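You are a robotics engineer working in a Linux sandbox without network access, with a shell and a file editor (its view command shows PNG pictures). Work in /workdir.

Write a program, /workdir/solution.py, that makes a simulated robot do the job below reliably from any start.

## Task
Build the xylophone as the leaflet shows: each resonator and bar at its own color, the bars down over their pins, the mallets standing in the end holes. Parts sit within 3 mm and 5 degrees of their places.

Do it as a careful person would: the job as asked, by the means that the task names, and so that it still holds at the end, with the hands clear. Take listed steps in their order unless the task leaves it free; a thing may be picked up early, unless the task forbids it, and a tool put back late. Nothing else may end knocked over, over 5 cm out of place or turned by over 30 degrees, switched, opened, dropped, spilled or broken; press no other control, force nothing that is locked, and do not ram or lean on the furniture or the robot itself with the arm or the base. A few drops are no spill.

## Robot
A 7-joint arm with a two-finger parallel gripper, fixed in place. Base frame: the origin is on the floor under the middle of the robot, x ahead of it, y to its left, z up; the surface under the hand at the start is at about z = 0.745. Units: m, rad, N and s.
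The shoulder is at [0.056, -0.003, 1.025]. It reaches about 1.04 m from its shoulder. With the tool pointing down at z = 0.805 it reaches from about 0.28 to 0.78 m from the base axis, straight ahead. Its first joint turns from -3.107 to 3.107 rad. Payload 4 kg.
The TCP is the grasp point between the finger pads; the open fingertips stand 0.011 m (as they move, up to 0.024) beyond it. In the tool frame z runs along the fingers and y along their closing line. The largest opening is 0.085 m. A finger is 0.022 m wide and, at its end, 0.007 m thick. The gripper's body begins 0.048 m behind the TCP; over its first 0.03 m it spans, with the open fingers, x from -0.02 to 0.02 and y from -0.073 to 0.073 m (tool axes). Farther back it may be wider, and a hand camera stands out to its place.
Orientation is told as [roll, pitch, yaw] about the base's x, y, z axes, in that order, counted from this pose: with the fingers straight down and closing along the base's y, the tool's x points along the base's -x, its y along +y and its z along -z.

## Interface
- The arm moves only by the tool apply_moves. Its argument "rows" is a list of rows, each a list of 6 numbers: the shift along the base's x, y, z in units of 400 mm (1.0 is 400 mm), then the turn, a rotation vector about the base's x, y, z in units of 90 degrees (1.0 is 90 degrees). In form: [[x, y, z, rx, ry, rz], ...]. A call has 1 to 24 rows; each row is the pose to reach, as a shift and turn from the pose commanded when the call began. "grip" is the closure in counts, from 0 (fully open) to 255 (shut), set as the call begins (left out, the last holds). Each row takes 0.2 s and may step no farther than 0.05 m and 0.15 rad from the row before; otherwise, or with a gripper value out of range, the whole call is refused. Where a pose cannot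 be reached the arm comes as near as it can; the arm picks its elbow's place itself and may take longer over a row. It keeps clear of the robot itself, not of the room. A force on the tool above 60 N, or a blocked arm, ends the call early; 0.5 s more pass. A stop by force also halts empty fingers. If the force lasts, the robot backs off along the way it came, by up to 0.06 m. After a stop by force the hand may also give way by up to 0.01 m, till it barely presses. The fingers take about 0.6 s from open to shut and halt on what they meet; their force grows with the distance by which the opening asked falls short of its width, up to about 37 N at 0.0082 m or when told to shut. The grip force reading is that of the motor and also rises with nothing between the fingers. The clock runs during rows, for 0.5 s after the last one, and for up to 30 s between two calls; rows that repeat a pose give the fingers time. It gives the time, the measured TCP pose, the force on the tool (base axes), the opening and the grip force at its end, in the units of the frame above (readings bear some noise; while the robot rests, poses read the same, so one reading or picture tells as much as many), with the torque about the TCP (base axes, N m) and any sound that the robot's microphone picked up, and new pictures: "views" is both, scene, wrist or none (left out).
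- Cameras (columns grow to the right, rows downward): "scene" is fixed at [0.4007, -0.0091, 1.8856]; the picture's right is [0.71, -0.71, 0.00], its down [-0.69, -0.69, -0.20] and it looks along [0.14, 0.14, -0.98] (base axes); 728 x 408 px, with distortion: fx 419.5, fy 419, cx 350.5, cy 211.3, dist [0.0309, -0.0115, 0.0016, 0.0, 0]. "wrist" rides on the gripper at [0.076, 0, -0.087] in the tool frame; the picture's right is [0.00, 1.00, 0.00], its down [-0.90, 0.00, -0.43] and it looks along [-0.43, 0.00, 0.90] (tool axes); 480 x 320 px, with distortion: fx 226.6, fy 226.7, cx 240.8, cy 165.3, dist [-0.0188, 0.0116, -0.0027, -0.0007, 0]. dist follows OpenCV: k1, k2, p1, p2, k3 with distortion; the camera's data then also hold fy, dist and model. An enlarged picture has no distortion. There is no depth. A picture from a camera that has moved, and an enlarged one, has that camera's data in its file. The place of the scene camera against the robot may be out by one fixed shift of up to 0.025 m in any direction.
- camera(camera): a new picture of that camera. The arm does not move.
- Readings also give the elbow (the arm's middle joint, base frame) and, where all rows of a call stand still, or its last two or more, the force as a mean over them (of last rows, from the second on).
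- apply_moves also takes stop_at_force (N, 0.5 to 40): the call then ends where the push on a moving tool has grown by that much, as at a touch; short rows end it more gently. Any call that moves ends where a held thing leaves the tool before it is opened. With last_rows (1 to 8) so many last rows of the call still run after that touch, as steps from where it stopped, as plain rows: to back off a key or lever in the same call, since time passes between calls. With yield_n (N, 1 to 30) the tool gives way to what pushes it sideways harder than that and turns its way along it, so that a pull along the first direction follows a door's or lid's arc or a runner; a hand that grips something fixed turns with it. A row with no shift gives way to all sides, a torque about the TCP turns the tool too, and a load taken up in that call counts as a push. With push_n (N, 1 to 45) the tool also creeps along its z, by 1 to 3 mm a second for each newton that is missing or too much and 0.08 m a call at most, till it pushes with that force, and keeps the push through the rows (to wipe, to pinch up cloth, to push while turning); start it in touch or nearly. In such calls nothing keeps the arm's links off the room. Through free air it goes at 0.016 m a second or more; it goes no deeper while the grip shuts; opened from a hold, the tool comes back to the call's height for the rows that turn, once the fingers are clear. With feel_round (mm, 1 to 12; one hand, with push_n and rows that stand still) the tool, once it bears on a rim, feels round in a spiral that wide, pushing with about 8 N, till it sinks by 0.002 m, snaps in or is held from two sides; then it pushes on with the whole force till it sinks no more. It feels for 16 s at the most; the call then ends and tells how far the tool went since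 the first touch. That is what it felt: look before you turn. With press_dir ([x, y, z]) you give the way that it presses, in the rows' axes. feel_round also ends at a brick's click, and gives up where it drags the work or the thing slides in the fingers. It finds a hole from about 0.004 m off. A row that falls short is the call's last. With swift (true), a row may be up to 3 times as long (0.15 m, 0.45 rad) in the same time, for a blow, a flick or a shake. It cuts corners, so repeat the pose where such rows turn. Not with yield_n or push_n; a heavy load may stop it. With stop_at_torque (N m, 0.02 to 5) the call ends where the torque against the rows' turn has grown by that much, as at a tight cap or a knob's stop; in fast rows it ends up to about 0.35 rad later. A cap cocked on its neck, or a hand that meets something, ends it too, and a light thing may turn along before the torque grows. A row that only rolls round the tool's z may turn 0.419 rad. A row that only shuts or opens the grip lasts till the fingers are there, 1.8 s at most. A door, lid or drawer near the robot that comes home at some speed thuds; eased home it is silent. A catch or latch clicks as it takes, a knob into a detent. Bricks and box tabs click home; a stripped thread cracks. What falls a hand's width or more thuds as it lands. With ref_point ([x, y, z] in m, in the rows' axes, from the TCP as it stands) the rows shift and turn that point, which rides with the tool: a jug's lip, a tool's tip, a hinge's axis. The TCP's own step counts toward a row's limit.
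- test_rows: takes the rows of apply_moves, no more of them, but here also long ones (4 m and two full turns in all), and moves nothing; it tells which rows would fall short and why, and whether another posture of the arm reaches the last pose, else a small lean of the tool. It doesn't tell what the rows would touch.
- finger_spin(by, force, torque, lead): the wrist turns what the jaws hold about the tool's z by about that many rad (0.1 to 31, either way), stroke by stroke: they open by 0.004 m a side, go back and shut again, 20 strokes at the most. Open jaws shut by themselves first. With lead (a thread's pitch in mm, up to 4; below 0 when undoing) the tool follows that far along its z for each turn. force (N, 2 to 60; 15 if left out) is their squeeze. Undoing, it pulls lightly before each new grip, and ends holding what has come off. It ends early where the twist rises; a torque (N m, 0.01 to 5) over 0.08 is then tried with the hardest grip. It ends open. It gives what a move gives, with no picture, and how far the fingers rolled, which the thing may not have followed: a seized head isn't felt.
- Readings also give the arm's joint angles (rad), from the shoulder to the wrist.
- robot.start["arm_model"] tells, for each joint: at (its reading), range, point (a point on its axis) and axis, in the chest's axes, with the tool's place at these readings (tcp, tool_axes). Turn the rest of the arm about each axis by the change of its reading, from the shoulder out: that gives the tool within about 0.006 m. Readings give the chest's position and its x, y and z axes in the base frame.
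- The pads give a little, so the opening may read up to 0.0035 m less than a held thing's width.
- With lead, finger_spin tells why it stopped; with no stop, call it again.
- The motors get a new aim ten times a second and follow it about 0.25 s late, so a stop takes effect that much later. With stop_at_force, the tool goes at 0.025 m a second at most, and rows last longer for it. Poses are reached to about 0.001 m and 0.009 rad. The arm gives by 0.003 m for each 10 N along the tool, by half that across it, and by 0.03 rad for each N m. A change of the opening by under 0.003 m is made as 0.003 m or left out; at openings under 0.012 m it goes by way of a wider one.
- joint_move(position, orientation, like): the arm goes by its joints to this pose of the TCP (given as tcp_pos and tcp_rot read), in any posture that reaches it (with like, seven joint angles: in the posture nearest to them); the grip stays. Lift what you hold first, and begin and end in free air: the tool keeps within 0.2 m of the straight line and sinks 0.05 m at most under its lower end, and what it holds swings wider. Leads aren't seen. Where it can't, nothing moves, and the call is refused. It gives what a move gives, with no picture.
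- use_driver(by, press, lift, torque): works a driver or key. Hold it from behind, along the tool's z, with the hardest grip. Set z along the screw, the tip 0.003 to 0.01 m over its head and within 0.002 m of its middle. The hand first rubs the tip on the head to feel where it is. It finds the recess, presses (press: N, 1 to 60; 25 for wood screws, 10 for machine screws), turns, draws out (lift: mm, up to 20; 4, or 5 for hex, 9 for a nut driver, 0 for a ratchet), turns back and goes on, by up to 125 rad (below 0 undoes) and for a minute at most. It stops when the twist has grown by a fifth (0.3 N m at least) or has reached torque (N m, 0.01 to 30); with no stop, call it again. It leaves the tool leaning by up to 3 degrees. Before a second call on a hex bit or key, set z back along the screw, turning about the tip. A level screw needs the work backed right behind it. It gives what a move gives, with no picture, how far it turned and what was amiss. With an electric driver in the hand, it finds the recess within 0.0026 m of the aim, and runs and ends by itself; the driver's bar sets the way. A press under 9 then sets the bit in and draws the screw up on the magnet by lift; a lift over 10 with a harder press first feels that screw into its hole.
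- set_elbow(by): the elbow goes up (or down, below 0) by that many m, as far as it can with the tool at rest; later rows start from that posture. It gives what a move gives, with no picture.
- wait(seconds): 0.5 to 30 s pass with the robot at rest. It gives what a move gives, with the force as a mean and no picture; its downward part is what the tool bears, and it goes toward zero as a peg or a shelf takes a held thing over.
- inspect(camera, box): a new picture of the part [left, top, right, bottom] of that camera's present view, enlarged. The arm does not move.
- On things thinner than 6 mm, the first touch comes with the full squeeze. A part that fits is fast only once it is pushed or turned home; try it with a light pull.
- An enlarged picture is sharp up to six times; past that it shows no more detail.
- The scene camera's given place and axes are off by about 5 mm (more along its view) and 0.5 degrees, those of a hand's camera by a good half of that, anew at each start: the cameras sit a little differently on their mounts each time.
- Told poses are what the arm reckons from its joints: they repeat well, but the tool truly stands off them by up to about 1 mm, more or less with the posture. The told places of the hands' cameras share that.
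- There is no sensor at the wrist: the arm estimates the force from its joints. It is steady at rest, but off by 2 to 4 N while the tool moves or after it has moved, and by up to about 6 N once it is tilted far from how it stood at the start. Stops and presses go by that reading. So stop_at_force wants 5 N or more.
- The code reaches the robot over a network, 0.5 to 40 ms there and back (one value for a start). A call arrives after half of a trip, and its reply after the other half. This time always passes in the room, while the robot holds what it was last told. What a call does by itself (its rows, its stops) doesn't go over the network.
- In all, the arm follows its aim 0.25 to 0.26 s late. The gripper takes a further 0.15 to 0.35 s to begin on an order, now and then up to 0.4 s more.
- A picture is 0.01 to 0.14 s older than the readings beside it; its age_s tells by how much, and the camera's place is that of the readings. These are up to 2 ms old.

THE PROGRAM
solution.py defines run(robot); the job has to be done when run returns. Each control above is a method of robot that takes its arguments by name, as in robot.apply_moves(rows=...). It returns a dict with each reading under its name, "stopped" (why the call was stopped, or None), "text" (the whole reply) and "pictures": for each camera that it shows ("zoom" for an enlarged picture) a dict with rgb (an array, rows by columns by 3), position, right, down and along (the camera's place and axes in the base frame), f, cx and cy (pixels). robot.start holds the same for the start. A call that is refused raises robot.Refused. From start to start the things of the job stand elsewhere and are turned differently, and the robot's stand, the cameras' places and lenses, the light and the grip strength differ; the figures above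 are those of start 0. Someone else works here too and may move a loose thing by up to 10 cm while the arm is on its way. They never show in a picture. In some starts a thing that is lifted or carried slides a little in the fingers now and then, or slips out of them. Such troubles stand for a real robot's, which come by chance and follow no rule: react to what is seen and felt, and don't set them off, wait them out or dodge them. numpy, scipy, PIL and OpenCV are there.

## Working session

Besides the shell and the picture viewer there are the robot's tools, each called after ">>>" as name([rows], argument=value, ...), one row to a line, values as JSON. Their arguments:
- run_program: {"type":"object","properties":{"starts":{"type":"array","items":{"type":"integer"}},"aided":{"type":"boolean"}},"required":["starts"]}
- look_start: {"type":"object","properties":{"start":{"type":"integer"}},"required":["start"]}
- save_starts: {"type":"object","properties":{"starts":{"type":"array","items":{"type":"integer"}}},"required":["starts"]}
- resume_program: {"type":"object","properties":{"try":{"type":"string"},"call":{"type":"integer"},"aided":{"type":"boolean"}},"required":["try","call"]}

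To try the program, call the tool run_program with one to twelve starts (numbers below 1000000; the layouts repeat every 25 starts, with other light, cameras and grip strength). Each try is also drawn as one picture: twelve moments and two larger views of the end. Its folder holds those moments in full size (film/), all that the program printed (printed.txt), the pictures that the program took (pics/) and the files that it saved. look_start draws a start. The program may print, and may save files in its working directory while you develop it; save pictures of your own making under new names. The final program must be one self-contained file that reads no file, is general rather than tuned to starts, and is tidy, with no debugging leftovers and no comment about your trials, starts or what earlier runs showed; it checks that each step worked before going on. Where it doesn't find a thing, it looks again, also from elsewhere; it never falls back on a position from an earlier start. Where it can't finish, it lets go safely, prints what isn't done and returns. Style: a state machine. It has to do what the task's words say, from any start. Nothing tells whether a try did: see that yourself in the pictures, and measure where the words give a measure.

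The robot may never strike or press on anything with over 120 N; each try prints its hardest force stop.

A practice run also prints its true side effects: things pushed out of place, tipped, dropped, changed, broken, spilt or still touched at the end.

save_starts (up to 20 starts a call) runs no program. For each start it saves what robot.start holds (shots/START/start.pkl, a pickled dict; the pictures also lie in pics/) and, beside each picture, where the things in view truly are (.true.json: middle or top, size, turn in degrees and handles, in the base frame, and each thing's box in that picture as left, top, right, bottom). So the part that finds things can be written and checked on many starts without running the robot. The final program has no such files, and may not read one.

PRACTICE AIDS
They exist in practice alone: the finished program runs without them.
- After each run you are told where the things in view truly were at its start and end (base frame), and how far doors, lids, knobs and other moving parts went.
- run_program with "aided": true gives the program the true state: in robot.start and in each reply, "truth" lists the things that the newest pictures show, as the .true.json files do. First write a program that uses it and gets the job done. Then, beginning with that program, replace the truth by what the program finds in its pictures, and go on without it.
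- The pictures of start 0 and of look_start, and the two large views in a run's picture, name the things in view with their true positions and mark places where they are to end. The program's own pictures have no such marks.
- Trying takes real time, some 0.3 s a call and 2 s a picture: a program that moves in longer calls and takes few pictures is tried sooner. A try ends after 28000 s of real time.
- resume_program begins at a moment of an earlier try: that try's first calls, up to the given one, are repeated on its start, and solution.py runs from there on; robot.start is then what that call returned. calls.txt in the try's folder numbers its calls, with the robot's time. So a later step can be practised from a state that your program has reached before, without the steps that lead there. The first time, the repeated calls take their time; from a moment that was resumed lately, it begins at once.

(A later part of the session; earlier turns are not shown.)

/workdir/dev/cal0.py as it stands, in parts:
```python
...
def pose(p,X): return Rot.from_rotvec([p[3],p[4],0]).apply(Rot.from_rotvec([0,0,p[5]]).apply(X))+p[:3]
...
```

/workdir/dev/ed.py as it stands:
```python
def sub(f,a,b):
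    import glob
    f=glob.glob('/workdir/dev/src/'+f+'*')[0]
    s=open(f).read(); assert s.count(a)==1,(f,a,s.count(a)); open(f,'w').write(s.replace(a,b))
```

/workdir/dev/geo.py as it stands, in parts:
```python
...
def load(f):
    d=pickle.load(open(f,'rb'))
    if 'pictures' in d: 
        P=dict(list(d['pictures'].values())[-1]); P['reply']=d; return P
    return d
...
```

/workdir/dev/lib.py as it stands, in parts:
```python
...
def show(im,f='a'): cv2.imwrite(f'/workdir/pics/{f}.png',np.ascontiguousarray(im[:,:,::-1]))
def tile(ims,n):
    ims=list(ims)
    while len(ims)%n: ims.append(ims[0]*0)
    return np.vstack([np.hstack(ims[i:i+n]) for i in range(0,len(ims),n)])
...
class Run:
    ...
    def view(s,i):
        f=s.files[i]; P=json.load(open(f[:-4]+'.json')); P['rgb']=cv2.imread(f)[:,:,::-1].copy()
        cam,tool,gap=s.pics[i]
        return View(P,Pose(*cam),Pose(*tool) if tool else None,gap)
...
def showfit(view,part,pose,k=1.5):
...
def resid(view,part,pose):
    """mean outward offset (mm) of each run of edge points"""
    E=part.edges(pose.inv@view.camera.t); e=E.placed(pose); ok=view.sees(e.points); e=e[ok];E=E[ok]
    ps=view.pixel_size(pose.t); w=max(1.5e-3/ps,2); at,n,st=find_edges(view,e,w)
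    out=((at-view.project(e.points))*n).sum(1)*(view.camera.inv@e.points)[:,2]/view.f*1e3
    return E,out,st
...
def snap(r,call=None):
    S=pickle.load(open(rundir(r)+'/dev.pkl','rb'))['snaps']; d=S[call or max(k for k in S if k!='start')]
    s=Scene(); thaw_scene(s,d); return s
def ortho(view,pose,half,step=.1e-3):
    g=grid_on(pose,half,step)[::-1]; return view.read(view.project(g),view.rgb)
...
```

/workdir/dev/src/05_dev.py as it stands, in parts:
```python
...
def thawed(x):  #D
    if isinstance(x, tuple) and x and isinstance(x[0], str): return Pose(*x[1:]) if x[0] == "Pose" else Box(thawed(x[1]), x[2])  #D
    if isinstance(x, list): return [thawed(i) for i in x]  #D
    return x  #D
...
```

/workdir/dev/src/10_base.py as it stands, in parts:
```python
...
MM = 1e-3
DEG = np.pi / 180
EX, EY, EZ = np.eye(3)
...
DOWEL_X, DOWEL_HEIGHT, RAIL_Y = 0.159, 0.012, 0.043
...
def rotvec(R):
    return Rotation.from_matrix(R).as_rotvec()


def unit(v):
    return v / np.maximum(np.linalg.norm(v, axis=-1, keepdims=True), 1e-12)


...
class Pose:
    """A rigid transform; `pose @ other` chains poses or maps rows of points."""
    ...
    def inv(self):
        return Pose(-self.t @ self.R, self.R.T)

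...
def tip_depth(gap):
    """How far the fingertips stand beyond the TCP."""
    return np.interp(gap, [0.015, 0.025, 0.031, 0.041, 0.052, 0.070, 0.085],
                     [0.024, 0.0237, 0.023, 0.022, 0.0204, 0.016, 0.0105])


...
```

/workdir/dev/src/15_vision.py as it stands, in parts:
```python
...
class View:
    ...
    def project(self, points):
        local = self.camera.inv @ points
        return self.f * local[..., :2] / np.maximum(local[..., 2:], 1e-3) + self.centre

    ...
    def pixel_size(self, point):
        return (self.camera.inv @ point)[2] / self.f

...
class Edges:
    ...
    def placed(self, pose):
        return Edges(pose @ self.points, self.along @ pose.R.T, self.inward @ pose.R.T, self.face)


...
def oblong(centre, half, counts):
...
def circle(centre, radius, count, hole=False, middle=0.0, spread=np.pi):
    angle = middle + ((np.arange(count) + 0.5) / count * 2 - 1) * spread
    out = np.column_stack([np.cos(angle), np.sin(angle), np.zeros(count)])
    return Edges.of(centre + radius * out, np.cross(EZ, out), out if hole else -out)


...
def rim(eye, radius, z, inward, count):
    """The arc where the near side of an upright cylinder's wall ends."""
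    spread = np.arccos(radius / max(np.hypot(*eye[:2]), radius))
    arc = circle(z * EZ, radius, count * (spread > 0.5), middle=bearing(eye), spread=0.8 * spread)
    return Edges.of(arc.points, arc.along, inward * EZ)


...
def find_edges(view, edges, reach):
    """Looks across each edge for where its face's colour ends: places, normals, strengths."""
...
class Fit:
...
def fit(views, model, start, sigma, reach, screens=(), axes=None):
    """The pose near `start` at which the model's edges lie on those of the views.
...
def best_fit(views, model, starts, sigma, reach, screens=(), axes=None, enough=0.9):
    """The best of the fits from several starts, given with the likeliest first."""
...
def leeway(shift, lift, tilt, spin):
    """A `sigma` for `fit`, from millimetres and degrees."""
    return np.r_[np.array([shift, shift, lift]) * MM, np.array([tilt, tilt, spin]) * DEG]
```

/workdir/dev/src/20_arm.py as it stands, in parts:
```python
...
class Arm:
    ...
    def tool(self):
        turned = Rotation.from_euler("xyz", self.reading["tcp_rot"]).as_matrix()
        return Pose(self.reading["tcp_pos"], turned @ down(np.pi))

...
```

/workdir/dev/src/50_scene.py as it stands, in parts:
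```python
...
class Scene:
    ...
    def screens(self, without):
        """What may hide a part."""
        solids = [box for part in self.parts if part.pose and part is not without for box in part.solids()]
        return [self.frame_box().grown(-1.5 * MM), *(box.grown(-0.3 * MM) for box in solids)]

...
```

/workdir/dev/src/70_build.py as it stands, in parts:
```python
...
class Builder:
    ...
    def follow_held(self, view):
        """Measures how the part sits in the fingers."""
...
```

```bash
cd /workdir/dev && python3 - <<'EOF'
from ed import sub
sub('15','''def best_fit(views, model, starts, sigma, reach, screens=(), axes=None, enough=0.9):
    """The best of the fits from several starts, given with the likeliest first."""
    best = Fit(starts[0])
    for start in starts:
        found = fit(views, model, start, sigma, reach, screens, axes)
        if found.support > best.support + 0.02:
''','''def best_fit(views, model, starts, sigma, reach, screens=(), axes=None, enough=0.9, margin=0.02):
    """The best of the fits from several starts; a later start has to win by the margin."""
    best = Fit(starts[0])
    for start in starts:
        found = fit(views, model, start, sigma, reach, screens, axes)
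        if found.support > best.support + margin:
''')
sub('70','''    def measure(self, views, starts, sigma, axes=None):
        part = self.part
        found = best_fit(views, part.edges, starts, sigma, 3 * MM, self.scene.screens(part), axes, enough=0.85)
''','''    def measure(self, views, starts, sigma, axes=None, margin=0.02):
        part = self.part
        found = best_fit(views, part.edges, starts, sigma, 3 * MM, self.scene.screens(part), axes, 0.85, margin)
''')
sub('70','''        """Measures how the part sits in the fingers."""
        expected = view.tool @ self.held
        pads = view.tool @ Pose(tip_depth(self.arm.gap) * EZ)
        slides = sorted(product((0, -4, 4, -8, 8, -13, 13), (0, 4, 8), (0, -3, 3, -7, 7, -12, 12)),
                        key=np.linalg.norm)
''','''        """Measures how the part sits in the fingers; it is likeliest to have slid downward."""
        expected, closing = view.tool @ self.held, view.tool.R[:, 1]
        sag = unit(closing[2] * closing - EZ)
        pads = Pose(view.tool @ (tip_depth(self.arm.gap) * EZ), np.column_stack([np.cross(closing, sag), closing, sag]))
        slides = sorted(product((0, -3, 3, -6, 6, -10, 10), (0, 3, 7), (0, -3, 3, -7, 7, -12, 12)),
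                        key=lambda slide: np.linalg.norm(np.multiply(slide, (3, 0.5, 1))))
''')
sub('70','''        sigma = np.r_[3 * MM, 1 * MM, 1.5 * MM, 2 * DEG, 3 * DEG, 1.5 * DEG]
        found = self.measure([view], starts, sigma, view.tool.R)
''','''        sigma = np.r_[0.5 * MM, 1 * MM, 2.5 * MM, 2 * DEG, 3 * DEG, 1.5 * DEG]
        found = self.measure([view], starts, sigma, pads.R, margin=0.08)
''')
EOF
cat > held.py <<'EOF'
from lib import *
class B(Builder):
    def __init__(s): pass
    def measure(s,views,starts,sigma,axes=None,margin=.02):
        s.f=best_fit(views,s.part.edges,starts,sigma,3*MM,[],axes,.85,margin); return s.f
class A: pass
for r in sys.argv[1:]:
    R=Run(r); print(r); prev=None
    for k,rec in enumerate(R.recs):
        if rec[1]=='held':
            first=R.recs[k-1][1]!='held'
            part,V,a,b,sup=R.rec(k); v=V[0]
            o=B(); o.part=part; o.arm=A(); o.arm.gap=R.pics[rec[2]-1][2]
            o.held=v.tool.inv@a if first else prev
            e=v.tool@o.held
            if first: e0=o.held
            try: o.follow_held(v)
            except Setback: pass
            prev=o.held
            d=lambda p:np.r_[((v.tool.inv@p).t-e0.t)/MM, rotvec((v.tool.inv@p).R@e0.R.T)/DEG].round(1)
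            if max(np.abs(d(b)).max(),np.abs(d(o.f.pose)).max())>1.5 and part.name!='mallet': print('  ',k,part.name,'old %.2f'%sup,d(b),'new %.2f'%o.f.support,d(o.f.pose))
EOF
Q=1 python3 held.py 032_start132 032_start131 032_start113 032_start117 032_start118 032_start120 031_start112 028_start101 028_start108
```

```text
032_start132
   29 teal resonator old 0.93 [-1.   0.1  1.6 -0.4 -2.6 -0. ] new 0.92 [-0.8  0.1  1.3 -0.4 -2.7 -0. ]
   30 teal resonator old 0.94 [-1.1  0.1  1.6 -0.3 -2.6 -0. ] new 0.94 [-1.   0.1  1.5 -0.4 -2.6 -0. ]
   60 pin rail old 0.92 [1.2 0.  4.2 0.3 4.1 0. ] new 0.93 [ 0.9  0.   4.3 -0.1  3.8  0.1]
   61 pin rail old 0.90 [ 1.2  0.   4.4  0.4  4.1 -0.1] new 0.95 [ 1.1  0.   4.7 -0.1  4.   0.1]
   67 red bar old 0.88 [-0.   0.1  2.1 -0.  -0.1 -0.2] new 0.88 [-0.   0.1  2.2 -0.1 -0.1 -0.2]
   68 red bar old 0.89 [ 0.   0.2  2.3 -0.1 -0.2 -0.2] new 0.89 [ 0.   0.2  2.4 -0.1 -0.2 -0.2]
032_start131
   3 red resonator old 0.92 [-1.6  0.2  1.5  0.4 -0.   0. ] new 0.89 [-2.6  0.1  2.8  0.3  0.4  0. ]
   4 red resonator old 0.93 [-1.9  0.2  2.   0.4  0.  -0. ] new 0.90 [-2.4  0.2  2.6  0.4  0.2  0. ]
   9 orange resonator old 0.78 [-1.4  0.2  1.5  0.1 -0.   0. ] new 0.78 [-2.6 -0.   2.9 -0.1  0.5 -0. ]
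   10 orange resonator old 0.80 [-2.5 -0.1  3.  -0.1  0.3  0. ] new 0.80 [-2.3 -0.   2.7 -0.   0.3 -0. ]
   15 yellow resonator old 0.84 [-1.4  0.1  1.4 -0.3  0.1  0. ] new 0.81 [-2.1 -0.   2.3 -0.4  0.3  0. ]
   16 yellow resonator old 0.84 [-1.7  0.   1.7 -0.4  0.1  0. ] new 0.86 [-2.   0.   2.1 -0.4  0.2  0. ]
   21 green resonator old 0.99 [-1.9  0.4  1.3  0.7 -0.2  0.5] new 0.99 [-2.   0.4  1.4  0.5 -0.3  0.7]
   26 green resonator old 0.87 [-1.6  0.2  1.7  0.1  0.1  0. ] new 0.85 [-2.9  0.1  3.2  0.   0.7  0. ]
   31 teal resonator old 0.89 [-1.8  0.1  1.8  0.1 -0.4 -0. ] new 0.88 [-2.7 -0.   3.1 -0.1 -0.  -0. ]
   32 teal resonator old 0.93 [-2.3  0.1  2.5 -0.1 -0.2  0. ] new 0.95 [-2.6  0.   3.  -0.1 -0.1 -0. ]
   37 blue resonator old 0.91 [-1.2  0.   1.6  0.2 -0.4  0. ] new 0.90 [-2.6 -0.   3.5  0.1  0.1 -0. ]
   38 blue resonator old 0.87 [-2.   0.1  2.6 -0.2 -0.3  0. ] new 0.84 [-2.5  0.1  3.4 -0.1 -0.1 -0. ]
   44 purple resonator old 0.88 [-2.6 -0.1  3.1 -0.1  0.3 -0. ] new 0.81 [-0.4  0.2  0.6  0.3 -1.3  0. ]
   49 pink resonator old 0.90 [-1.3  0.2  1.2  0.4 -0.1  0. ] new 0.90 [-2.4  0.   2.6  0.3  0.4 -0. ]
   50 pink resonator old 0.91 [-1.6  0.2  1.7  0.3 -0.2  0. ] new 0.93 [-2.   0.1  2.2  0.2 -0.  -0. ]
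   55 pin rail old 0.87 [ 0.7  0.2 -3.8 -0.1 -1.3  0. ] new 0.82 [-0.   0.2 -0.6  0.1 -0.3  0.1]
   56 pin rail old 0.88 [ 0.7  0.2 -3.9 -0.  -1.5  0. ] new 0.85 [ 0.2  0.1 -1.5  0.2 -0.8  0.1]
   63 pin rail old 0.90 [-0.2  0.3 -0.9  0.   0.7 -0.1] new 0.89 [-0.2  0.4 -1.7  0.   0.3 -0.1]
   110 blue bar old 0.86 [-0.1  0.2  2.5  0.2 -0.7 -0.1] new 0.82 [ 0.1  0.2  1.4  0.  -0.3 -0. ]
   111 blue bar old 0.81 [ 0.   0.1  1.7  0.2 -0.3 -0. ] new 0.81 [ 0.1  0.1  1.3  0.1 -0.1  0.1]
   126 pink bar old 0.87 [ 3.4  0.1 -0.8 -0.1 -0.9  0.1] new 0.87 [ 3.3  0.2 -0.7 -0.1 -1.   0.1]
   127 pink bar old 0.81 [ 1.6  0.1 -0.4 -0.  -0.1  0.1] new 0.75 [ 3.6  0.2 -0.8 -0.  -1.3 -0. ]
032_start113
   3 red resonator old 0.80 [-0.9 -0.1  1.7  0.1 -0.6  0. ] new 0.79 [-2.7  0.2  3.7  0.3  0.1 -0. ]
   4 red resonator old 0.81 [-1.7  0.1  2.7  0.2 -0.4 -0. ] new 0.79 [-2.6  0.2  3.7  0.3 -0.   0. ]
   9 orange resonator old 0.77 [-2.8  0.1  3.1 -0.5  0.1 -0. ] new 0.72 [-2.8  0.1  3.1 -0.5  0.1 -0. ]
   10 orange resonator old 0.69 [-2.8  0.   3.  -0.3 -0.  -0. ] new 0.69 [-2.8  0.   3.1 -0.3 -0.  -0. ]
   11 orange resonator old 0.70 [-2.7  0.1  2.7 -0.  -1.2 -0. ] new 0.70 [-2.8  0.1  2.7 -0.  -1.2 -0. ]
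   12 orange resonator old 0.81 [-2.6  0.1  2.5 -0.2 -1.5 -0. ] new 0.82 [-2.7  0.1  2.7 -0.2 -1.4 -0. ]
   17 yellow resonator old 0.68 [-2.1  0.   3.   0.   0.3 -0. ] new 0.69 [-2.7  0.1  4.   0.   0.5 -0. ]
   18 yellow resonator old 0.69 [-2.   0.   2.8  0.   0.1 -0. ] new 0.69 [-2.5 -0.   3.6  0.   0.2 -0. ]
   23 green resonator old 0.69 [-2.7  0.   3.2  0.   0.1 -0. ] new 0.71 [-2.5  0.   3.   0.  -0.  -0. ]
   24 green resonator old 0.64 [-2.6 -0.   3.1 -0.1  0.1 -0. ] new 0.65 [-2.5 -0.   3.  -0.1  0.1 -0. ]
   29 teal resonator old 0.71 [-2.4  0.   3.4 -0.  -0.8  0. ] new 0.73 [-3.   0.1  3.8  0.1 -0.3 -0. ]
   30 teal resonator old 0.68 [-3.   0.1  3.7 -0.2 -0.2  0. ] new 0.68 [-3.   0.1  3.8 -0.1 -0.2 -0. ]
   40 purple resonator old 0.91 [-1.5  0.1  1.5 -0.1 -0.8 -0. ] new 0.91 [-2.6  0.1  3.1 -0.1 -0.1  0. ]
   41 purple resonator old 0.88 [-1.8  0.1  2.1 -0.1 -0.6 -0. ] new 0.88 [-2.4  0.2  2.9 -0.1 -0.3  0. ]
   46 pink resonator old 0.94 [-1.7  0.1  2.   0.2 -0.2  0. ] new 0.95 [-2.5  0.1  3.1  0.1  0.1  0. ]
   47 pink resonator old 0.95 [-2.1  0.2  2.5  0.3 -0.3  0. ] new 0.93 [-2.3  0.2  2.9  0.3 -0.2  0. ]
032_start117
   3 red resonator old 0.96 [-0.9  0.3  1.   0.5 -0.5 -0. ] new 0.94 [-2.2  0.4  2.6  0.6  0.1 -0. ]
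   4 red resonator old 0.97 [-1.4  0.4  1.7  0.6 -0.3 -0. ] new 0.97 [-2.1  0.5  2.5  0.6 -0.  -0. ]
   16 yellow resonator old 0.93 [-1.4  0.3  1.8  0.  -0.6 -0. ] new 0.92 [-0.4  0.4  0.5  0.1 -1.2 -0. ]
   22 green resonator old 0.96 [-1.2  0.5  1.6  0.6 -0.3  0. ] new 0.98 [-0.7  0.5  1.2  0.6 -0.6 -0. ]
   28 teal resonator old 0.96 [-1.1  0.3  1.8  0.3 -0.9  0. ] new 0.96 [-0.6  0.3  1.1  0.3 -1.1  0. ]
   34 blue resonator old 0.89 [-1.   0.4  1.7  0.7 -1.1  0. ] new 0.89 [-0.5  0.4  1.1  0.6 -1.4  0. ]
   40 purple resonator old 0.96 [-1.1  0.3  1.8  0.4 -0.6  0. ] new 0.93 [-0.5  0.3  1.   0.3 -1.   0. ]
   46 pink resonator old 1.00 [-1.   0.3  1.6  0.3 -1.2  0. ] new 0.96 [-0.6  0.3  1.2  0.3 -1.4  0. ]
   52 pin rail old 0.88 [0.5 0.1 0.  1.5 0.1 0.2] new 0.88 [ 0.5  0.1 -0.1  1.6  0.   0.2]
   59 pin rail old 0.94 [ 0.4  0.3  1.1 -0.8 -0.   0.1] new 0.91 [ 0.5  0.3  1.6 -0.7  0.1  0. ]
   72 orange bar old 0.86 [11.9  0.2  4.1  0.1 -3.1  0.1] new 0.66 [10.1  0.2  4.3  0.1 -2.4  0.1]
   73 orange bar old 0.82 [11.9  0.2  4.1 -0.  -3.   0.1] new 0.85 [12.3  0.3  5.5 -0.  -4.3  0.2]
   96 teal bar old 0.86 [0.5 0.2 2.1 0.1 0.  0.1] new 0.86 [ 0.4  0.2  2.5  0.1 -0.2  0.1]
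   97 teal bar old 0.87 [ 0.4  0.2  2.4  0.4 -0.   0.2] new 0.87 [ 0.4  0.2  2.5  0.4 -0.   0.2]
   117 pink bar old 0.80 [ 1.8  0.3  0.3  0.1 -0.8  0.2] new 0.74 [-0.2  0.3  0.9  0.1  0.2  0.2]
032_start118
   3 red resonator old 0.95 [-1.2 -0.   1.8 -0.4 -0.1  0. ] new 0.86 [-0.4 -0.1  0.8 -0.4 -0.5 -0. ]
   4 red resonator old 0.92 [-1.7  0.   2.4 -0.4  0.   0. ] new 0.91 [-0.8  0.   1.3 -0.4 -0.4  0. ]
   9 orange resonator old 0.93 [-1.   0.1  1.6  0.8  0.2  0. ] new 0.87 [-0.3  0.1  0.9  0.8 -0.2  0. ]
   10 orange resonator old 0.94 [-1.2  0.   1.9  0.7  0.1  0. ] new 0.96 [-0.7  0.1  1.3  0.7 -0.1  0. ]
   15 yellow resonator old 0.96 [-1.2  0.1  1.7  0.5 -0.  -0. ] new 0.88 [-0.3  0.1  0.9  0.5 -0.6 -0. ]
   16 yellow resonator old 0.94 [-1.4  0.1  2.   0.4 -0.  -0. ] new 0.88 [-0.5  0.2  1.1  0.4 -0.5 -0. ]
   21 green resonator old 1.00 [-1.5  0.1  1.7  0.3 -0.5  0.2] new 1.00 [-1.4  0.1  1.5  0.2 -0.4  0.3]
   25 green resonator old 0.90 [-0.7  0.   1.6 -0.  -0.2  0. ] new 0.86 [-0.2  0.1  1.2 -0.  -0.6  0. ]
   26 green resonator old 0.89 [-1.2  0.   2.2  0.1 -0.2 -0. ] new 0.87 [-0.4  0.1  1.5  0.1 -0.6 -0. ]
   31 teal resonator old 0.91 [-0.7  0.   1.7  0.1 -1.   0. ] new 0.81 [-0.2 -0.1  1.2 -0.1 -1.3 -0. ]
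   32 teal resonator old 0.88 [-1.5  0.   2.6  0.2 -0.4  0. ] new 0.82 [-0.5 -0.1  1.6 -0.1 -1.1 -0. ]
   33 teal resonator old 0.88 [-1.8  0.   2.8  0.1 -1.7  0. ] new 0.89 [-0.7  0.1  1.7  0.1 -2.4  0. ]
   34 teal resonator old 0.89 [-1.8  0.   2.7 -0.  -1.6  0. ] new 0.92 [-0.9  0.   1.9 -0.  -2.2 -0. ]
   39 blue resonator old 0.86 [-1.   0.   1.8  0.2 -0.7  0. ] new 0.88 [-2.2 -0.   3.3  0.2 -0.2 -0. ]
   40 blue resonator old 0.85 [-1.6  0.   2.6  0.1 -0.5  0. ] new 0.83 [-2.  -0.   3.1  0.3 -0.2 -0. ]
   45 purple resonator old 0.92 [-1.6  0.2  1.5  0.2 -0.5 -0. ] new 0.91 [-2.6  0.1  2.7  0.3  0.1 -0. ]
   46 purple resonator old 0.95 [-2.   0.1  2.   0.4 -0.3 -0. ] new 0.95 [-2.4  0.1  2.6  0.4 -0.1 -0. ]
   51 pink resonator old 0.91 [-1.3  0.1  1.6  0.1 -0.6  0. ] new 0.86 [-2.5  0.2  3.2  0.3 -0.   0. ]
   52 pink resonator old 0.87 [-1.8  0.1  2.2 -0.  -0.4  0. ] new 0.86 [-2.4  0.2  3.   0.1 -0.2 -0. ]
   64 pin rail old 0.84 [ 0.5 -0.   3.4 -0.2  2.2  0. ] new 0.77 [ 0.3 -0.1 -0.4 -0.2  0.4  0.1]
   65 pin rail old 0.82 [ 0.4 -0.1  2.9 -0.2  2.1  0.1] new 0.79 [ 0.3 -0.1 -0.7 -0.2  0.5  0.1]
   120 pink bar old 0.81 [ 3.2  0.1 -0.5 -0.2 -0.6 -0. ] new 0.76 [ 0.1  0.1  0.  -0.1  1.2  0.1]
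   121 pink bar old 0.83 [ 1.6  0.1  0.1 -0.2 -0.1 -0. ] new 0.77 [ 0.   0.1  0.6 -0.1  0.6 -0. ]
032_start120
   45 pink resonator old 0.94 [ 1.   0.1 -1.   0.1  3.8 -0. ] new 0.86 [ 0.5  0.1 -0.7 -0.   2.7  0. ]
   49 pink resonator old 0.97 [-1.6  0.2  1.9 -0.1  3.1 -0.1] new 1.00 [-2.2  0.2  3.  -0.1  2.6 -0.1]
   59 pin rail old 0.87 [-1.4  0.3  3.3 -0.   2.  -0.1] new 0.88 [-0.7  0.3  1.7 -0.1  1.  -0.2]
   60 pin rail old 0.89 [-1.6  0.3  2.9  0.1  2.2 -0.2] new 0.87 [-0.6  0.3  0.9  0.5  0.8 -0.1]
   69 pin rail old 0.81 [-1.3  1.9  3.1  1.8  3.2 -0.8] new 0.74 [ 0.3  1.8 -1.3  1.7  0.6 -0.8]
   75 red bar old 0.82 [ 0.1  0.1  3.3 -0.  -0.2 -0. ] new 0.82 [ 0.1  0.1  3.  -0.  -0.1 -0. ]
   76 red bar old 0.85 [ 0.1  0.1  3.1 -0.1 -0.1 -0. ] new 0.85 [ 0.1  0.1  3.1 -0.1 -0.  -0. ]
   89 yellow bar old 0.89 [ 2.8 -0.  -1.6 -0.1 -0.8  0. ] new 0.87 [ 2.8 -0.  -1.7 -0.1 -0.7  0. ]
   90 yellow bar old 0.85 [ 2.8 -0.  -1.8  0.1 -0.7 -0. ] new 0.85 [ 2.8 -0.  -1.8  0.1 -0.7 -0. ]
   110 blue bar old 0.84 [ 0.1 -0.   3.4  0.1 -0.1 -0.3] new 0.83 [ 0.2 -0.1  3.   0.1  0.2 -0.3]
   111 blue bar old 0.86 [ 0.2  0.   3.2  0.1  0.4 -0.3] new 0.85 [ 0.2  0.   3.1  0.1  0.4 -0.3]
   124 pink bar old 0.77 [ 2.4  0.1  3.2 -0.  -0.7  0.2] new 0.70 [-0.1  0.1  3.4  0.   0.9  0.1]
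   125 pink bar old 0.83 [0.4 0.1 3.8 0.1 0.2 0.1] new 0.80 [0.3 0.1 3.9 0.1 0.2 0.1]
031_start112
   9 orange resonator old 0.89 [-0.   0.1  0.6  0.2 -1.2 -0.2] new 0.89 [ 0.2  0.1  0.2  0.1 -1.6 -0.2]
   32 teal resonator old 0.94 [-0.8  0.1  1.6  0.  -0.6 -0. ] new 0.94 [-0.4  0.2  1.2  0.1 -0.9  0. ]
   85 green bar old 0.83 [ 2.7  0.1 -0.5  0.1 -1.2  0. ] new 0.80 [-0.1  0.1  0.4  0.1 -0.4  0. ]
   92 teal bar old 0.84 [ 2.1  0.2 -0.7 -0.1 -1.  -0.2] new 0.82 [ 0.   0.1 -0.1 -0.1 -0.2 -0.1]
   102 blue bar old 0.87 [ 2.2  0.1 -0.6 -0.2 -1.   0.1] new 0.84 [ 0.1  0.1  0.1 -0.2 -0.3  0.1]
   114 pink bar old 0.88 [ 2.4  0.2 -0.8  0.1 -1.2  0.1] new 0.88 [ 3.   0.2 -0.9  0.1 -1.4  0.1]
028_start101
   3 red resonator old 0.95 [-1.1  0.3  1.2  0.5 -0.6 -0. ] new 0.96 [-2.1  0.3  2.5  0.5 -0.1 -0. ]
   4 red resonator old 0.95 [-1.6  0.4  1.9  0.6 -0.4 -0. ] new 0.97 [-2.   0.3  2.4  0.6 -0.2 -0. ]
   10 orange resonator old 0.87 [-0.7  0.2  1.7 -0.1 -0.5 -0. ] new 0.84 [-0.4  0.2  1.4 -0.  -0.7 -0. ]
   16 yellow resonator old 0.86 [-0.8  0.3  1.6 -0.1 -0.6 -0. ] new 0.85 [-0.4  0.3  1.1 -0.  -0.8 -0. ]
   22 green resonator old 0.89 [-1.2  0.2  1.8  0.5 -0.5  0. ] new 0.86 [-0.5  0.3  0.8  0.6 -0.9  0. ]
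   27 teal resonator old 0.90 [-1.   0.2  1.3  0.2 -1.2  0. ] new 0.89 [-0.3  0.2  0.6  0.1 -1.6  0. ]
   28 teal resonator old 0.92 [-1.3  0.2  1.9  0.3 -1.1  0. ] new 0.92 [-0.6  0.2  1.1  0.3 -1.5  0. ]
   34 blue resonator old 0.88 [-1.5  0.2  2.2  0.3 -1.1  0. ] new 0.89 [-0.8  0.2  1.3  0.2 -1.4  0. ]
   45 pink resonator old 0.98 [-1.2  0.2  1.4  0.3 -1.2  0. ] new 0.92 [-2.6  0.1  2.9  0.  -0.2  0. ]
   46 pink resonator old 0.95 [-1.6  0.2  1.8  0.3 -1.   0. ] new 0.97 [-2.3  0.1  2.7  0.2 -0.6  0. ]
028_start108
   15 yellow resonator old 0.94 [-1.1 -0.1  0.7  0.1 -0.3  0. ] new 0.93 [-2.  -0.2  1.9  0.1  0.2 -0. ]
   16 yellow resonator old 0.96 [-1.3 -0.2  1.1  0.1 -0.2 -0. ] new 0.94 [-1.8 -0.2  1.6  0.1  0.1 -0. ]
   28 teal resonator old 0.92 [-1.1 -0.   1.8  0.5 -0.7  0. ] new 0.93 [-0.5 -0.1  1.3  0.3 -1.   0. ]
   34 blue resonator old 0.89 [-1.6 -0.2  1.8  0.1 -0.5  0. ] new 0.88 [-0.6 -0.2  0.7  0.  -1.1 -0. ]
   46 pink resonator old 0.97 [-1.3 -0.1  1.8  0.1 -0.6  0. ] new 0.93 [-0.8 -0.1  1.2  0.1 -1.   0. ]
   47 pink resonator old 0.96 [-1.4 -0.2  1.8 -0.1 -1.1  0. ] new 0.93 [-1.  -0.2  1.3 -0.1 -1.4  0. ]
   48 pink resonator old 0.96 [-1.4 -0.2  1.7 -0.  -1.1  0. ] new 0.94 [-1.2 -0.2  1.5 -0.1 -1.3  0. ]
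   135 pink bar old 0.76 [-0.5 -0.  -0.2  0.1  0.3  0.1] new 0.83 [ 3.   0.  -1.   0.1 -1.1  0.1]
   136 pink bar old 0.80 [-0.5  0.  -0.1  0.   0.4  0.1] new 0.83 [ 2.7  0.  -1.  -0.  -0.8  0.1]
   172 pink bar old 0.59 [ 7.8 -0.9  0.9 -0.3  1.9 -0.3] new 0.80 [ 0.1 -0.   8.8 -0.1 -0.2 -0. ]
   173 pink bar old 0.53 [-0.2 -1.   0.9 -0.2  2.  -0.1] new 0.83 [ 0.3 -0.   8.8 -0.2  0.8 -0. ]
   174 pink bar old 0.73 [-0.3 -0.3  5.4  0.   4.1 -0.4] new 0.84 [ 0.5 -0.   7.8  0.   1.3 -0.1]
   175 pink bar old 0.76 [-0.5 -0.3  5.7 -0.1  4.  -0.3] new 0.84 [ 0.5 -0.   7.7  0.   1.4 -0. ]
```

```bash
cd /workdir/dev && Q=1 python3 - <<'EOF'
from lib import *
ims=[]
acc={}
for r in ['032_start132','032_start131','032_start113','032_start117','032_start118','028_start101','028_start108','031_start112']:
    R=Run(r); rows=[]
    for k,rec in enumerate(R.recs):
        if rec[1]=='held' and R.recs[k-1][1]!='held' and 'reson' in rec[0]:
            part,V,a,b,sup=R.rec(k); v=V[0]
            if abs(v.tool.R[2,2])<.99 or abs(a.R[2,2])<.99: continue
            E,out,st=resid(v,part,a)
            loc=(E.points@a.R.T)@v.tool.R   # offsets in tool axes
            rad=np.hypot(*E.points[:,:2].T); z=E.points[:,2]
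            g={'top_near':(z>-1e-4)&(rad>.015)&(loc[:,0]>.010),'top_far':(z>-1e-4)&(rad>.015)&(loc[:,0]<-.010),
               'bore_near':(z>-1e-4)&(rad<.012)&(loc[:,0]>.007),'bore_far':(z>-1e-4)&(rad<.012)&(loc[:,0]<-.007),'bore_side':(z>-1e-4)&(rad<.012)&(np.abs(loc[:,0])<.005),
               'colwall':(z<-1e-4)&(rad>.015),'wall':(z<-.011)&(z>-part.height+1e-4),'foot':z<-part.height+1e-4}
            row=[np.median(out[m&(st>.5)]) if (m&(st>.5)).sum()>1 else np.nan for m in g.values()]
            rows.append(row)
            if len(ims)<6 and k<12 and r[-3:] in('131','113','117'):
                im=showfit(v,part,a,k=3); c=((v.project(a@(part.tip/2))+.5)*3).astype(int); im=np.pad(im,((300,300),(300,300),(0,0))); ims.append(im[c[1]+300-250:c[1]+300+250,c[0]+300-180:c[0]+300+180])
    print(r,np.nanmedian(rows,axis=0))
print(list(g))
show(tile(ims,3))
EOF
```

```text
032_start132 [-0.11 -0.13  0.1  -0.06 -0.   -0.69 -0.28 -0.59]
032_start131 [-0.51 -0.15  0.39 -0.09  0.15 -0.66 -0.25 -0.75]
032_start113 [-0.58 -0.3   0.1   0.12  0.16 -0.51 -0.46 -1.07]
032_start117 [-0.12 -0.41 -0.15  0.18  0.06 -0.64 -0.21 -0.76]
032_start118 [-0.25 -0.48  0.06  0.28  0.18 -0.69 -0.24 -0.62]
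028_start101 [ 0.02 -0.3  -0.04  0.06  0.07 -0.66 -0.3  -0.98]
028_start108 [-0.27 -0.15  0.23 -0.09  0.03 -0.65 -0.21 -0.82]
031_start112 [-0.18 -0.19  0.1  -0.05  0.07 -0.49 -0.18 -0.66]
['top_near', 'top_far', 'bore_near', 'bore_far', 'bore_side', 'colwall', 'wall', 'foot']
```

View /workdir/pics/a.png

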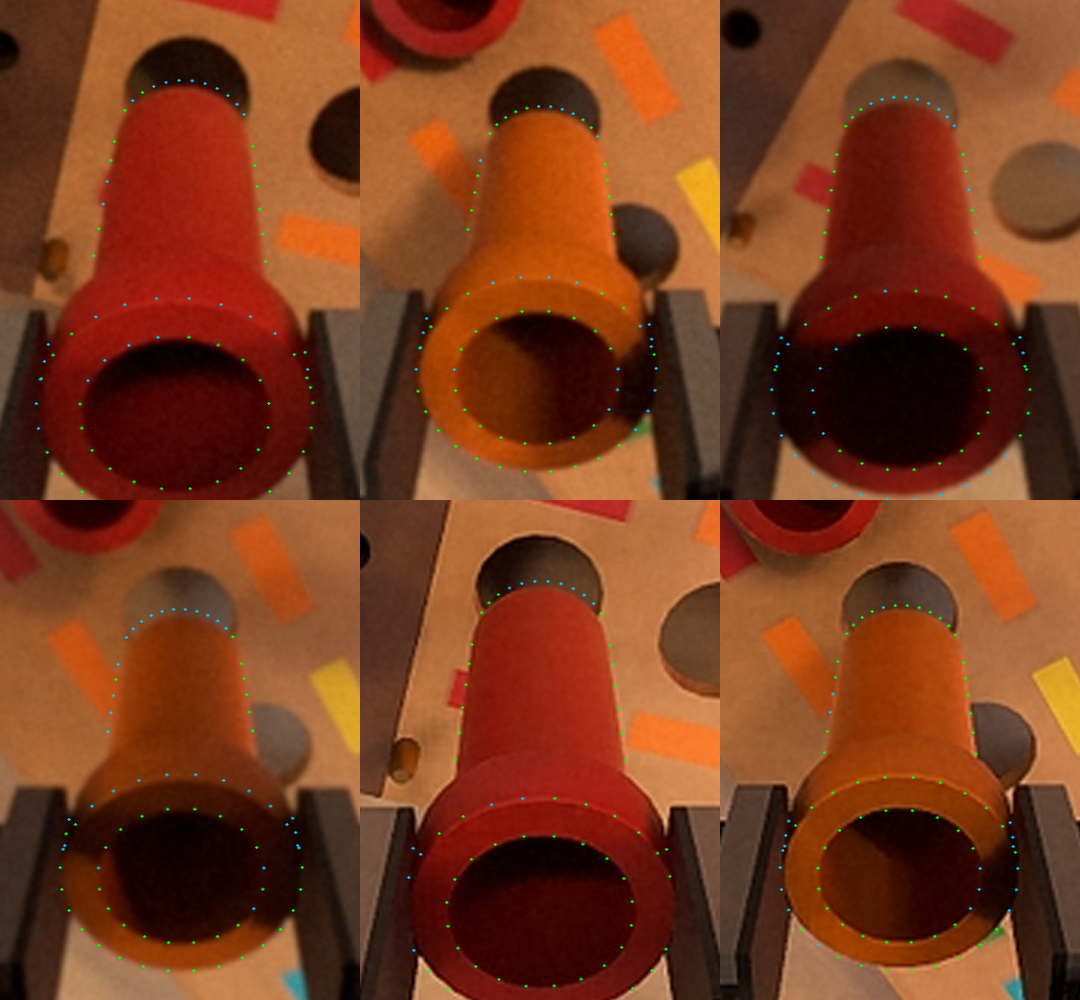

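```bash
cd /workdir/dev && python3 - <<'EOF'
from ed import sub
sub('40','COLLAR, COLLAR_HEIGHT, BODY, BORE = 0.0163, 0.0108, 0.0127, 0.0112','COLLAR, COLLAR_HEIGHT, BODY, FOOT, BORE = 0.0160, 0.0108, 0.01245, 0.0118, 0.0111')
sub('40','body.append(rim(eye, self.BODY, foot, 1, 12))','body.append(rim(eye, self.FOOT, foot, 1, 12))')
EOF
Q=1 python3 held.py 032_start132 032_start131 032_start113 032_start117 032_start118 032_start120 028_start101 028_start108 | grep -E "^0|reson" | cut -c1-140 | awk '{print}' | sed 's/old.*new/new/' | head -40
Q=1 python3 - <<'EOF'
from lib import *
ims=[]
for r in ['032_start132','032_start131','032_start120','032_start117','032_start118','028_start101','028_start108','031_start112']:
    R=Run(r); rows=[]
    for k,rec in enumerate(R.recs):
        if rec[1]=='held' and R.recs[k-1][1]!='held' and 'bar' in rec[0]:
            part,V,a,b,sup=R.rec(k); v=V[0]
            if abs(v.tool.R[2,2])<.99 or abs(a.R[2,2])<.99: continue
            E,out,st=resid(v,part,a)
            loc=(E.points@a.R.T)@v.tool.R; top=E.points[:,2]>0; x,y=np.abs(E.points[:,:2].T); inw=(E.inward@a.R.T)@v.tool.R
            hole=top&(y<.004)&(x<.05)
            g={'end':top&(x>part.half[0]-1e-4)&(loc[:,0]>0),'sideF':top&(y>.0129)&(loc[:,0]>0),'sideB':top&(y>.0129)&(loc[:,0]<0),'holeF_f':hole&(loc[:,0]>0)&(inw[:,0]>.5),'holeF_b':hole&(loc[:,0]>0)&(inw[:,0]<-.5),'holeB_f':hole&(loc[:,0]<0)&(inw[:,0]>.5),'holeB_b':hole&(loc[:,0]<0)&(inw[:,0]<-.5),'flank':~top}
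            rows.append([np.median(out[m&(st>.5)]) if (m&(st>.5)).sum()>1 else np.nan for m in g.values()])
            if (r[-3:],k) in [('131',126),('120',89),('118',120),('108',135),('112',85),('112',114)]: ims.append(showfit(v,part,a,k=1.2))
    print(r,np.nanmedian(rows,axis=0))
print(list(g))
show(tile(ims,3))
EOF
```

```text
032_start132
   29 teal resonator new 0.91 [ 0.1  0.1 -0.1 -0.4 -1.9 -0. ]
   30 teal resonator new 0.92 [ 0.2  0.1 -0.2 -0.3 -2.  -0. ]
032_start131
   3 red resonator new 0.90 [-0.4  0.2  0.   0.4  0.3  0. ]
   4 red resonator new 0.92 [-0.5  0.3  0.2  0.4  0.2  0. ]
   10 orange resonator new 0.79 [-0.4  0.1  0.2  0.   0.4  0. ]
   16 yellow resonator new 0.84 [-0.3  0.1 -0.1 -0.4  0.4  0. ]
   21 green resonator new 0.99 [-0.8  0.4 -0.1  0.4 -0.9  0.6]
   26 green resonator new 0.82 [-0.3  0.2 -0.1  0.1  0.5  0. ]
   31 teal resonator new 0.92 [-0.4  0.1  0.2  0.   0.   0. ]
   32 teal resonator new 0.92 [-0.7  0.2  0.4 -0.   0.2  0. ]
   37 blue resonator new 0.92 [-0.3  0.1  0.5  0.2  0.2 -0. ]
   38 blue resonator new 0.86 [-0.5  0.1  0.8  0.1  0.1 -0. ]
   44 purple resonator new 0.85 [-0.2  0.1 -0.1  0.   0.5 -0. ]
   50 pink resonator new 0.91 [ 0.   0.2 -0.5  0.4  0.4 -0. ]
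032_start113
   3 red resonator new 0.83 [-0.2  0.   0.8  0.2 -0.2  0. ]
   4 red resonator new 0.79 [-0.3  0.1  0.9  0.3 -0.2  0. ]
   9 orange resonator new 0.67 [-0.2  0.1  0.1 -0.3 -0.3 -0. ]
   10 orange resonator new 0.70 [-0.5  0.1  0.3 -0.3 -0.2 -0. ]
   11 orange resonator new 0.69 [-0.6  0.2  0.1 -0.  -1.3 -0. ]
   12 orange resonator new 0.80 [-0.8  0.1  0.3 -0.2 -1.4 -0. ]
   17 yellow resonator new 0.71 [-0.1  0.   0.4 -0.   0.3 -0. ]
   18 yellow resonator new 0.72 [-0.3  0.1  0.5  0.1  0.2 -0. ]
   23 green resonator new 0.69 [-0.1  0.1  0.2  0.2 -0.2  0. ]
   24 green resonator new 0.69 [-0.2 -0.   0.3 -0.2 -0.2  0. ]
   29 teal resonator new 0.64 [-0.2  0.1  0.6  0.2 -0.8  0. ]
   30 teal resonator new 0.65 [-0.4  0.1  0.7 -0.1 -0.6 -0. ]
   41 purple resonator new 0.88 [-0.4  0.1  0.3  0.   0.1  0. ]
   46 pink resonator new 0.95 [-0.3  0.1  0.3  0.2  0.5  0. ]
   47 pink resonator new 0.95 [-0.5  0.1  0.5  0.3  0.4  0. ]
032_start117
   4 red resonator new 0.95 [-0.1  0.4 -0.   0.6 -0.  -0. ]
   16 yellow resonator new 0.91 [-0.1  0.3  0.1 -0.1 -0.4  0. ]
   22 green resonator new 0.96 [ 0.1  0.5 -0.1  0.6  0.2 -0. ]
   28 teal resonator new 0.93 [ 0.1  0.3  0.1  0.3 -0.3 -0. ]
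   34 blue resonator new 0.90 [ 0.2  0.4  0.1  0.7 -0.4  0. ]
   40 purple resonator new 0.93 [ 0.2  0.3 -0.   0.2  0.1  0. ]
   46 pink resonator new 0.98 [ 0.2  0.2 -0.   0.2 -0.2 -0. ]
032_start132 [ 0.1   0.02  0.02 -0.11 -1.23 -0.94  0.22   nan]
032_start131 [-0.08 -0.03 -0.15 -0.13 -0.98 -0.98  0.7    nan]
032_start120 [ 0.14 -0.06 -0.12 -0.48 -0.99 -0.65  0.27   nan]
032_start117 [ 0.24 -0.11 -0.04  0.15 -0.92 -1.31  0.62   nan]
032_start118 [-0.03 -0.02 -0.11 -0.03 -0.89 -1.06  0.89   nan]
028_start101 [ 0.26 -0.1  -0.08 -0.4  -1.01 -1.39  0.58   nan]
028_start108 [-0.1  -0.02 -0.02  0.05 -0.29 -1.01  0.22   nan]
031_start112 [ 0.   -0.03  0.01 -0.12 -1.21 -0.81  0.14   nan]
['end', 'sideF', 'sideB', 'holeF_f', 'holeF_b', 'holeB_f', 'holeB_b', 'flank']<stdin>:15: RuntimeWarning: All-NaN slice encountered
```

View /workdir/pics/a.png

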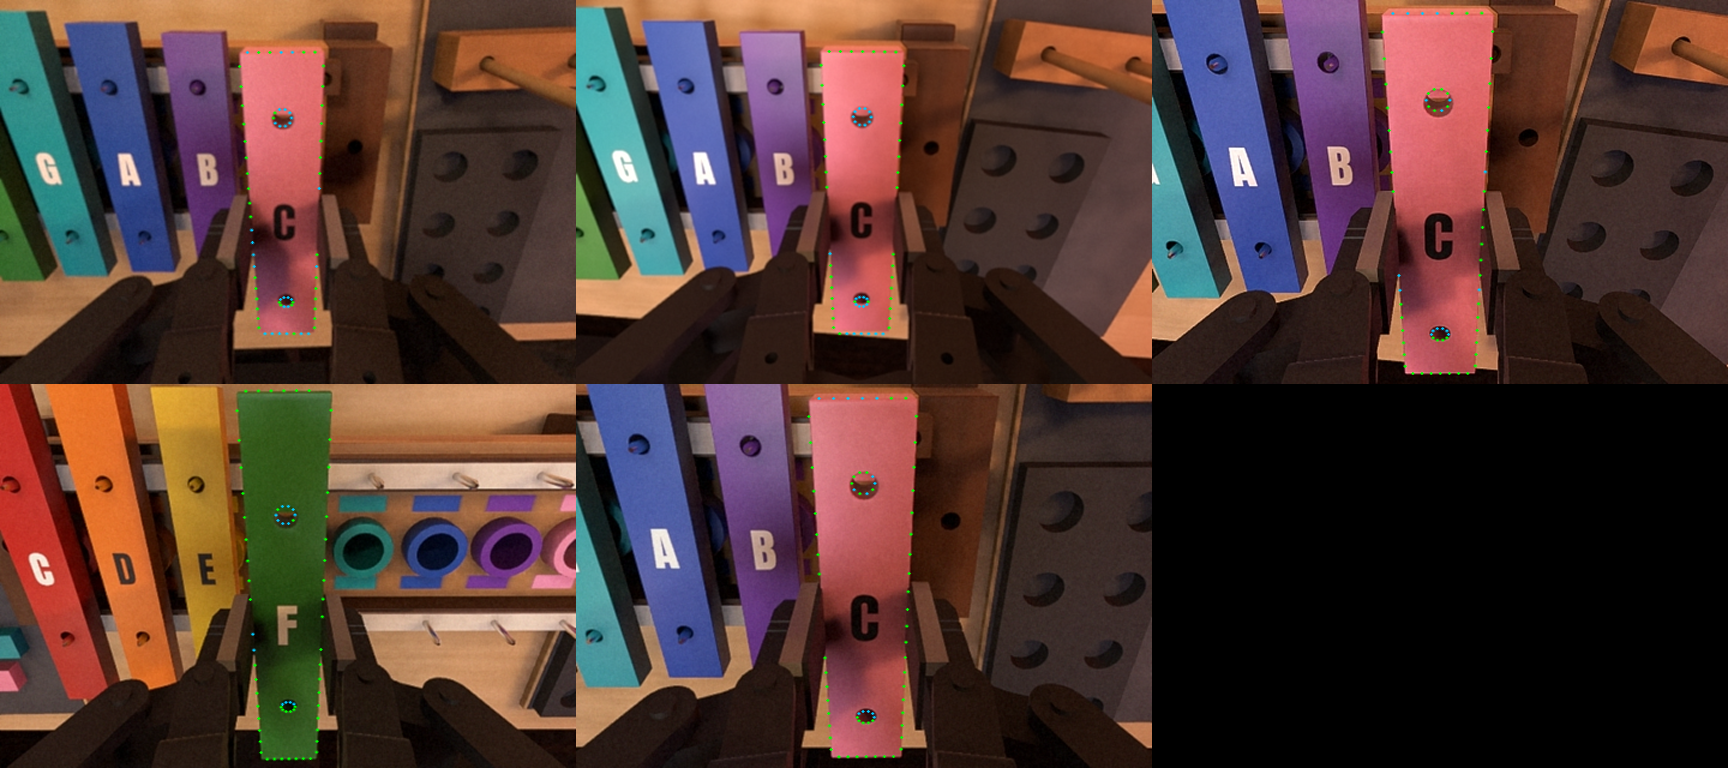

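```bash
cd /workdir/dev && Q=1 python3 - <<'EOF'
from lib import *
res={}
for r in ['032_start132','032_start131','032_start120','032_start117','032_start118','028_start101','028_start108','031_start112']:
    R=Run(r)
    for k,rec in enumerate(R.recs):
        if rec[1]=='rest' and 'bar' in rec[0] and rec[3]==2 and rec[6]>.75:
            part,V,a,b,sup=R.rec(k)
            if b.tilt>.03: continue
            top=part.half[2]*EZ
            b=fit(V,lambda e:oblong(top,part.half,(20,7)),b,leeway(1,1,.3,.5),1.5e-3).pose
            row=[]
            for side in(-1,1):
                best=None
                for rad in (3e-3,3.25e-3,3.5e-3,3.75e-3):
                    pass
                f=fit(V,lambda e:circle(0*EZ,3.4e-3,24,hole=True),b@Pose(top+side*.0425*EX),leeway(2,0,0,0),1.5e-3)
                E=circle(0*EZ,3.4e-3,24,hole=True).placed(f.pose); rr=[]
                for v in V:
                    ps=v.pixel_size(f.pose.t); at,n,st=find_edges(v,E,max(1e-3/ps,2)); o=((at-v.project(E.points))*n).sum(1)*ps*1e3
                    rr.append(3.4-np.median(o[st>.5]) if (st>.5).any() else np.nan)
                row+= [(b.inv@f.pose).t[0]*1e3,rr[1]]
            res.setdefault(part.note,[]).append(row)
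for n in sorted(res): print(n,len(res[n]),np.nanmedian(res[n],axis=0))
# dowels: median ortho of the deck at dowel-top and deck height
ims=[]
for r in ['032_start132','032_start131','032_start120','032_start118']:
    R=Run(r); s=snap(r,min(k for k in pickle.load(open(R.dir+'/dev.pkl','rb'))['snaps'] if k!='start')); 
    S=pickle.load(open(R.dir+'/dev.pkl','rb'))['snaps']; d=S[min(k for k in S if k!='start')]; mount=thawed(d['mount'])
    row=[]
    for i in (2,6):
        v=R.view(i); v.camera=v.tool@mount
        for sy in(-1,1):
            P=s.frame@Pose(((-1 if i==2 else 1)*DOWEL_X,sy*RAIL_Y,0.011))
            im=ortho(v,P,(.008,.008),.08e-3).copy(); cv2.circle(im,(100,100),25,(0,255,0),1); row.append(im)
    ims+=row
show(tile(ims,8))
EOF
```

```text
0 6 [-42.05   3.39  41.9    3.42]
1 5 [-41.94   3.41  42.07   3.44]
2 7 [-41.96   3.37  41.85   3.5 ]
3 7 [-41.99   3.48  42.15   3.51]
4 10 [-42.05   3.48  41.95   3.54]
5 7 [-42.2    3.58  42.1    3.59]
6 7 [-42.06   3.47  42.03   3.59]
7 19 [-42.     3.58  42.36   3.56]
```

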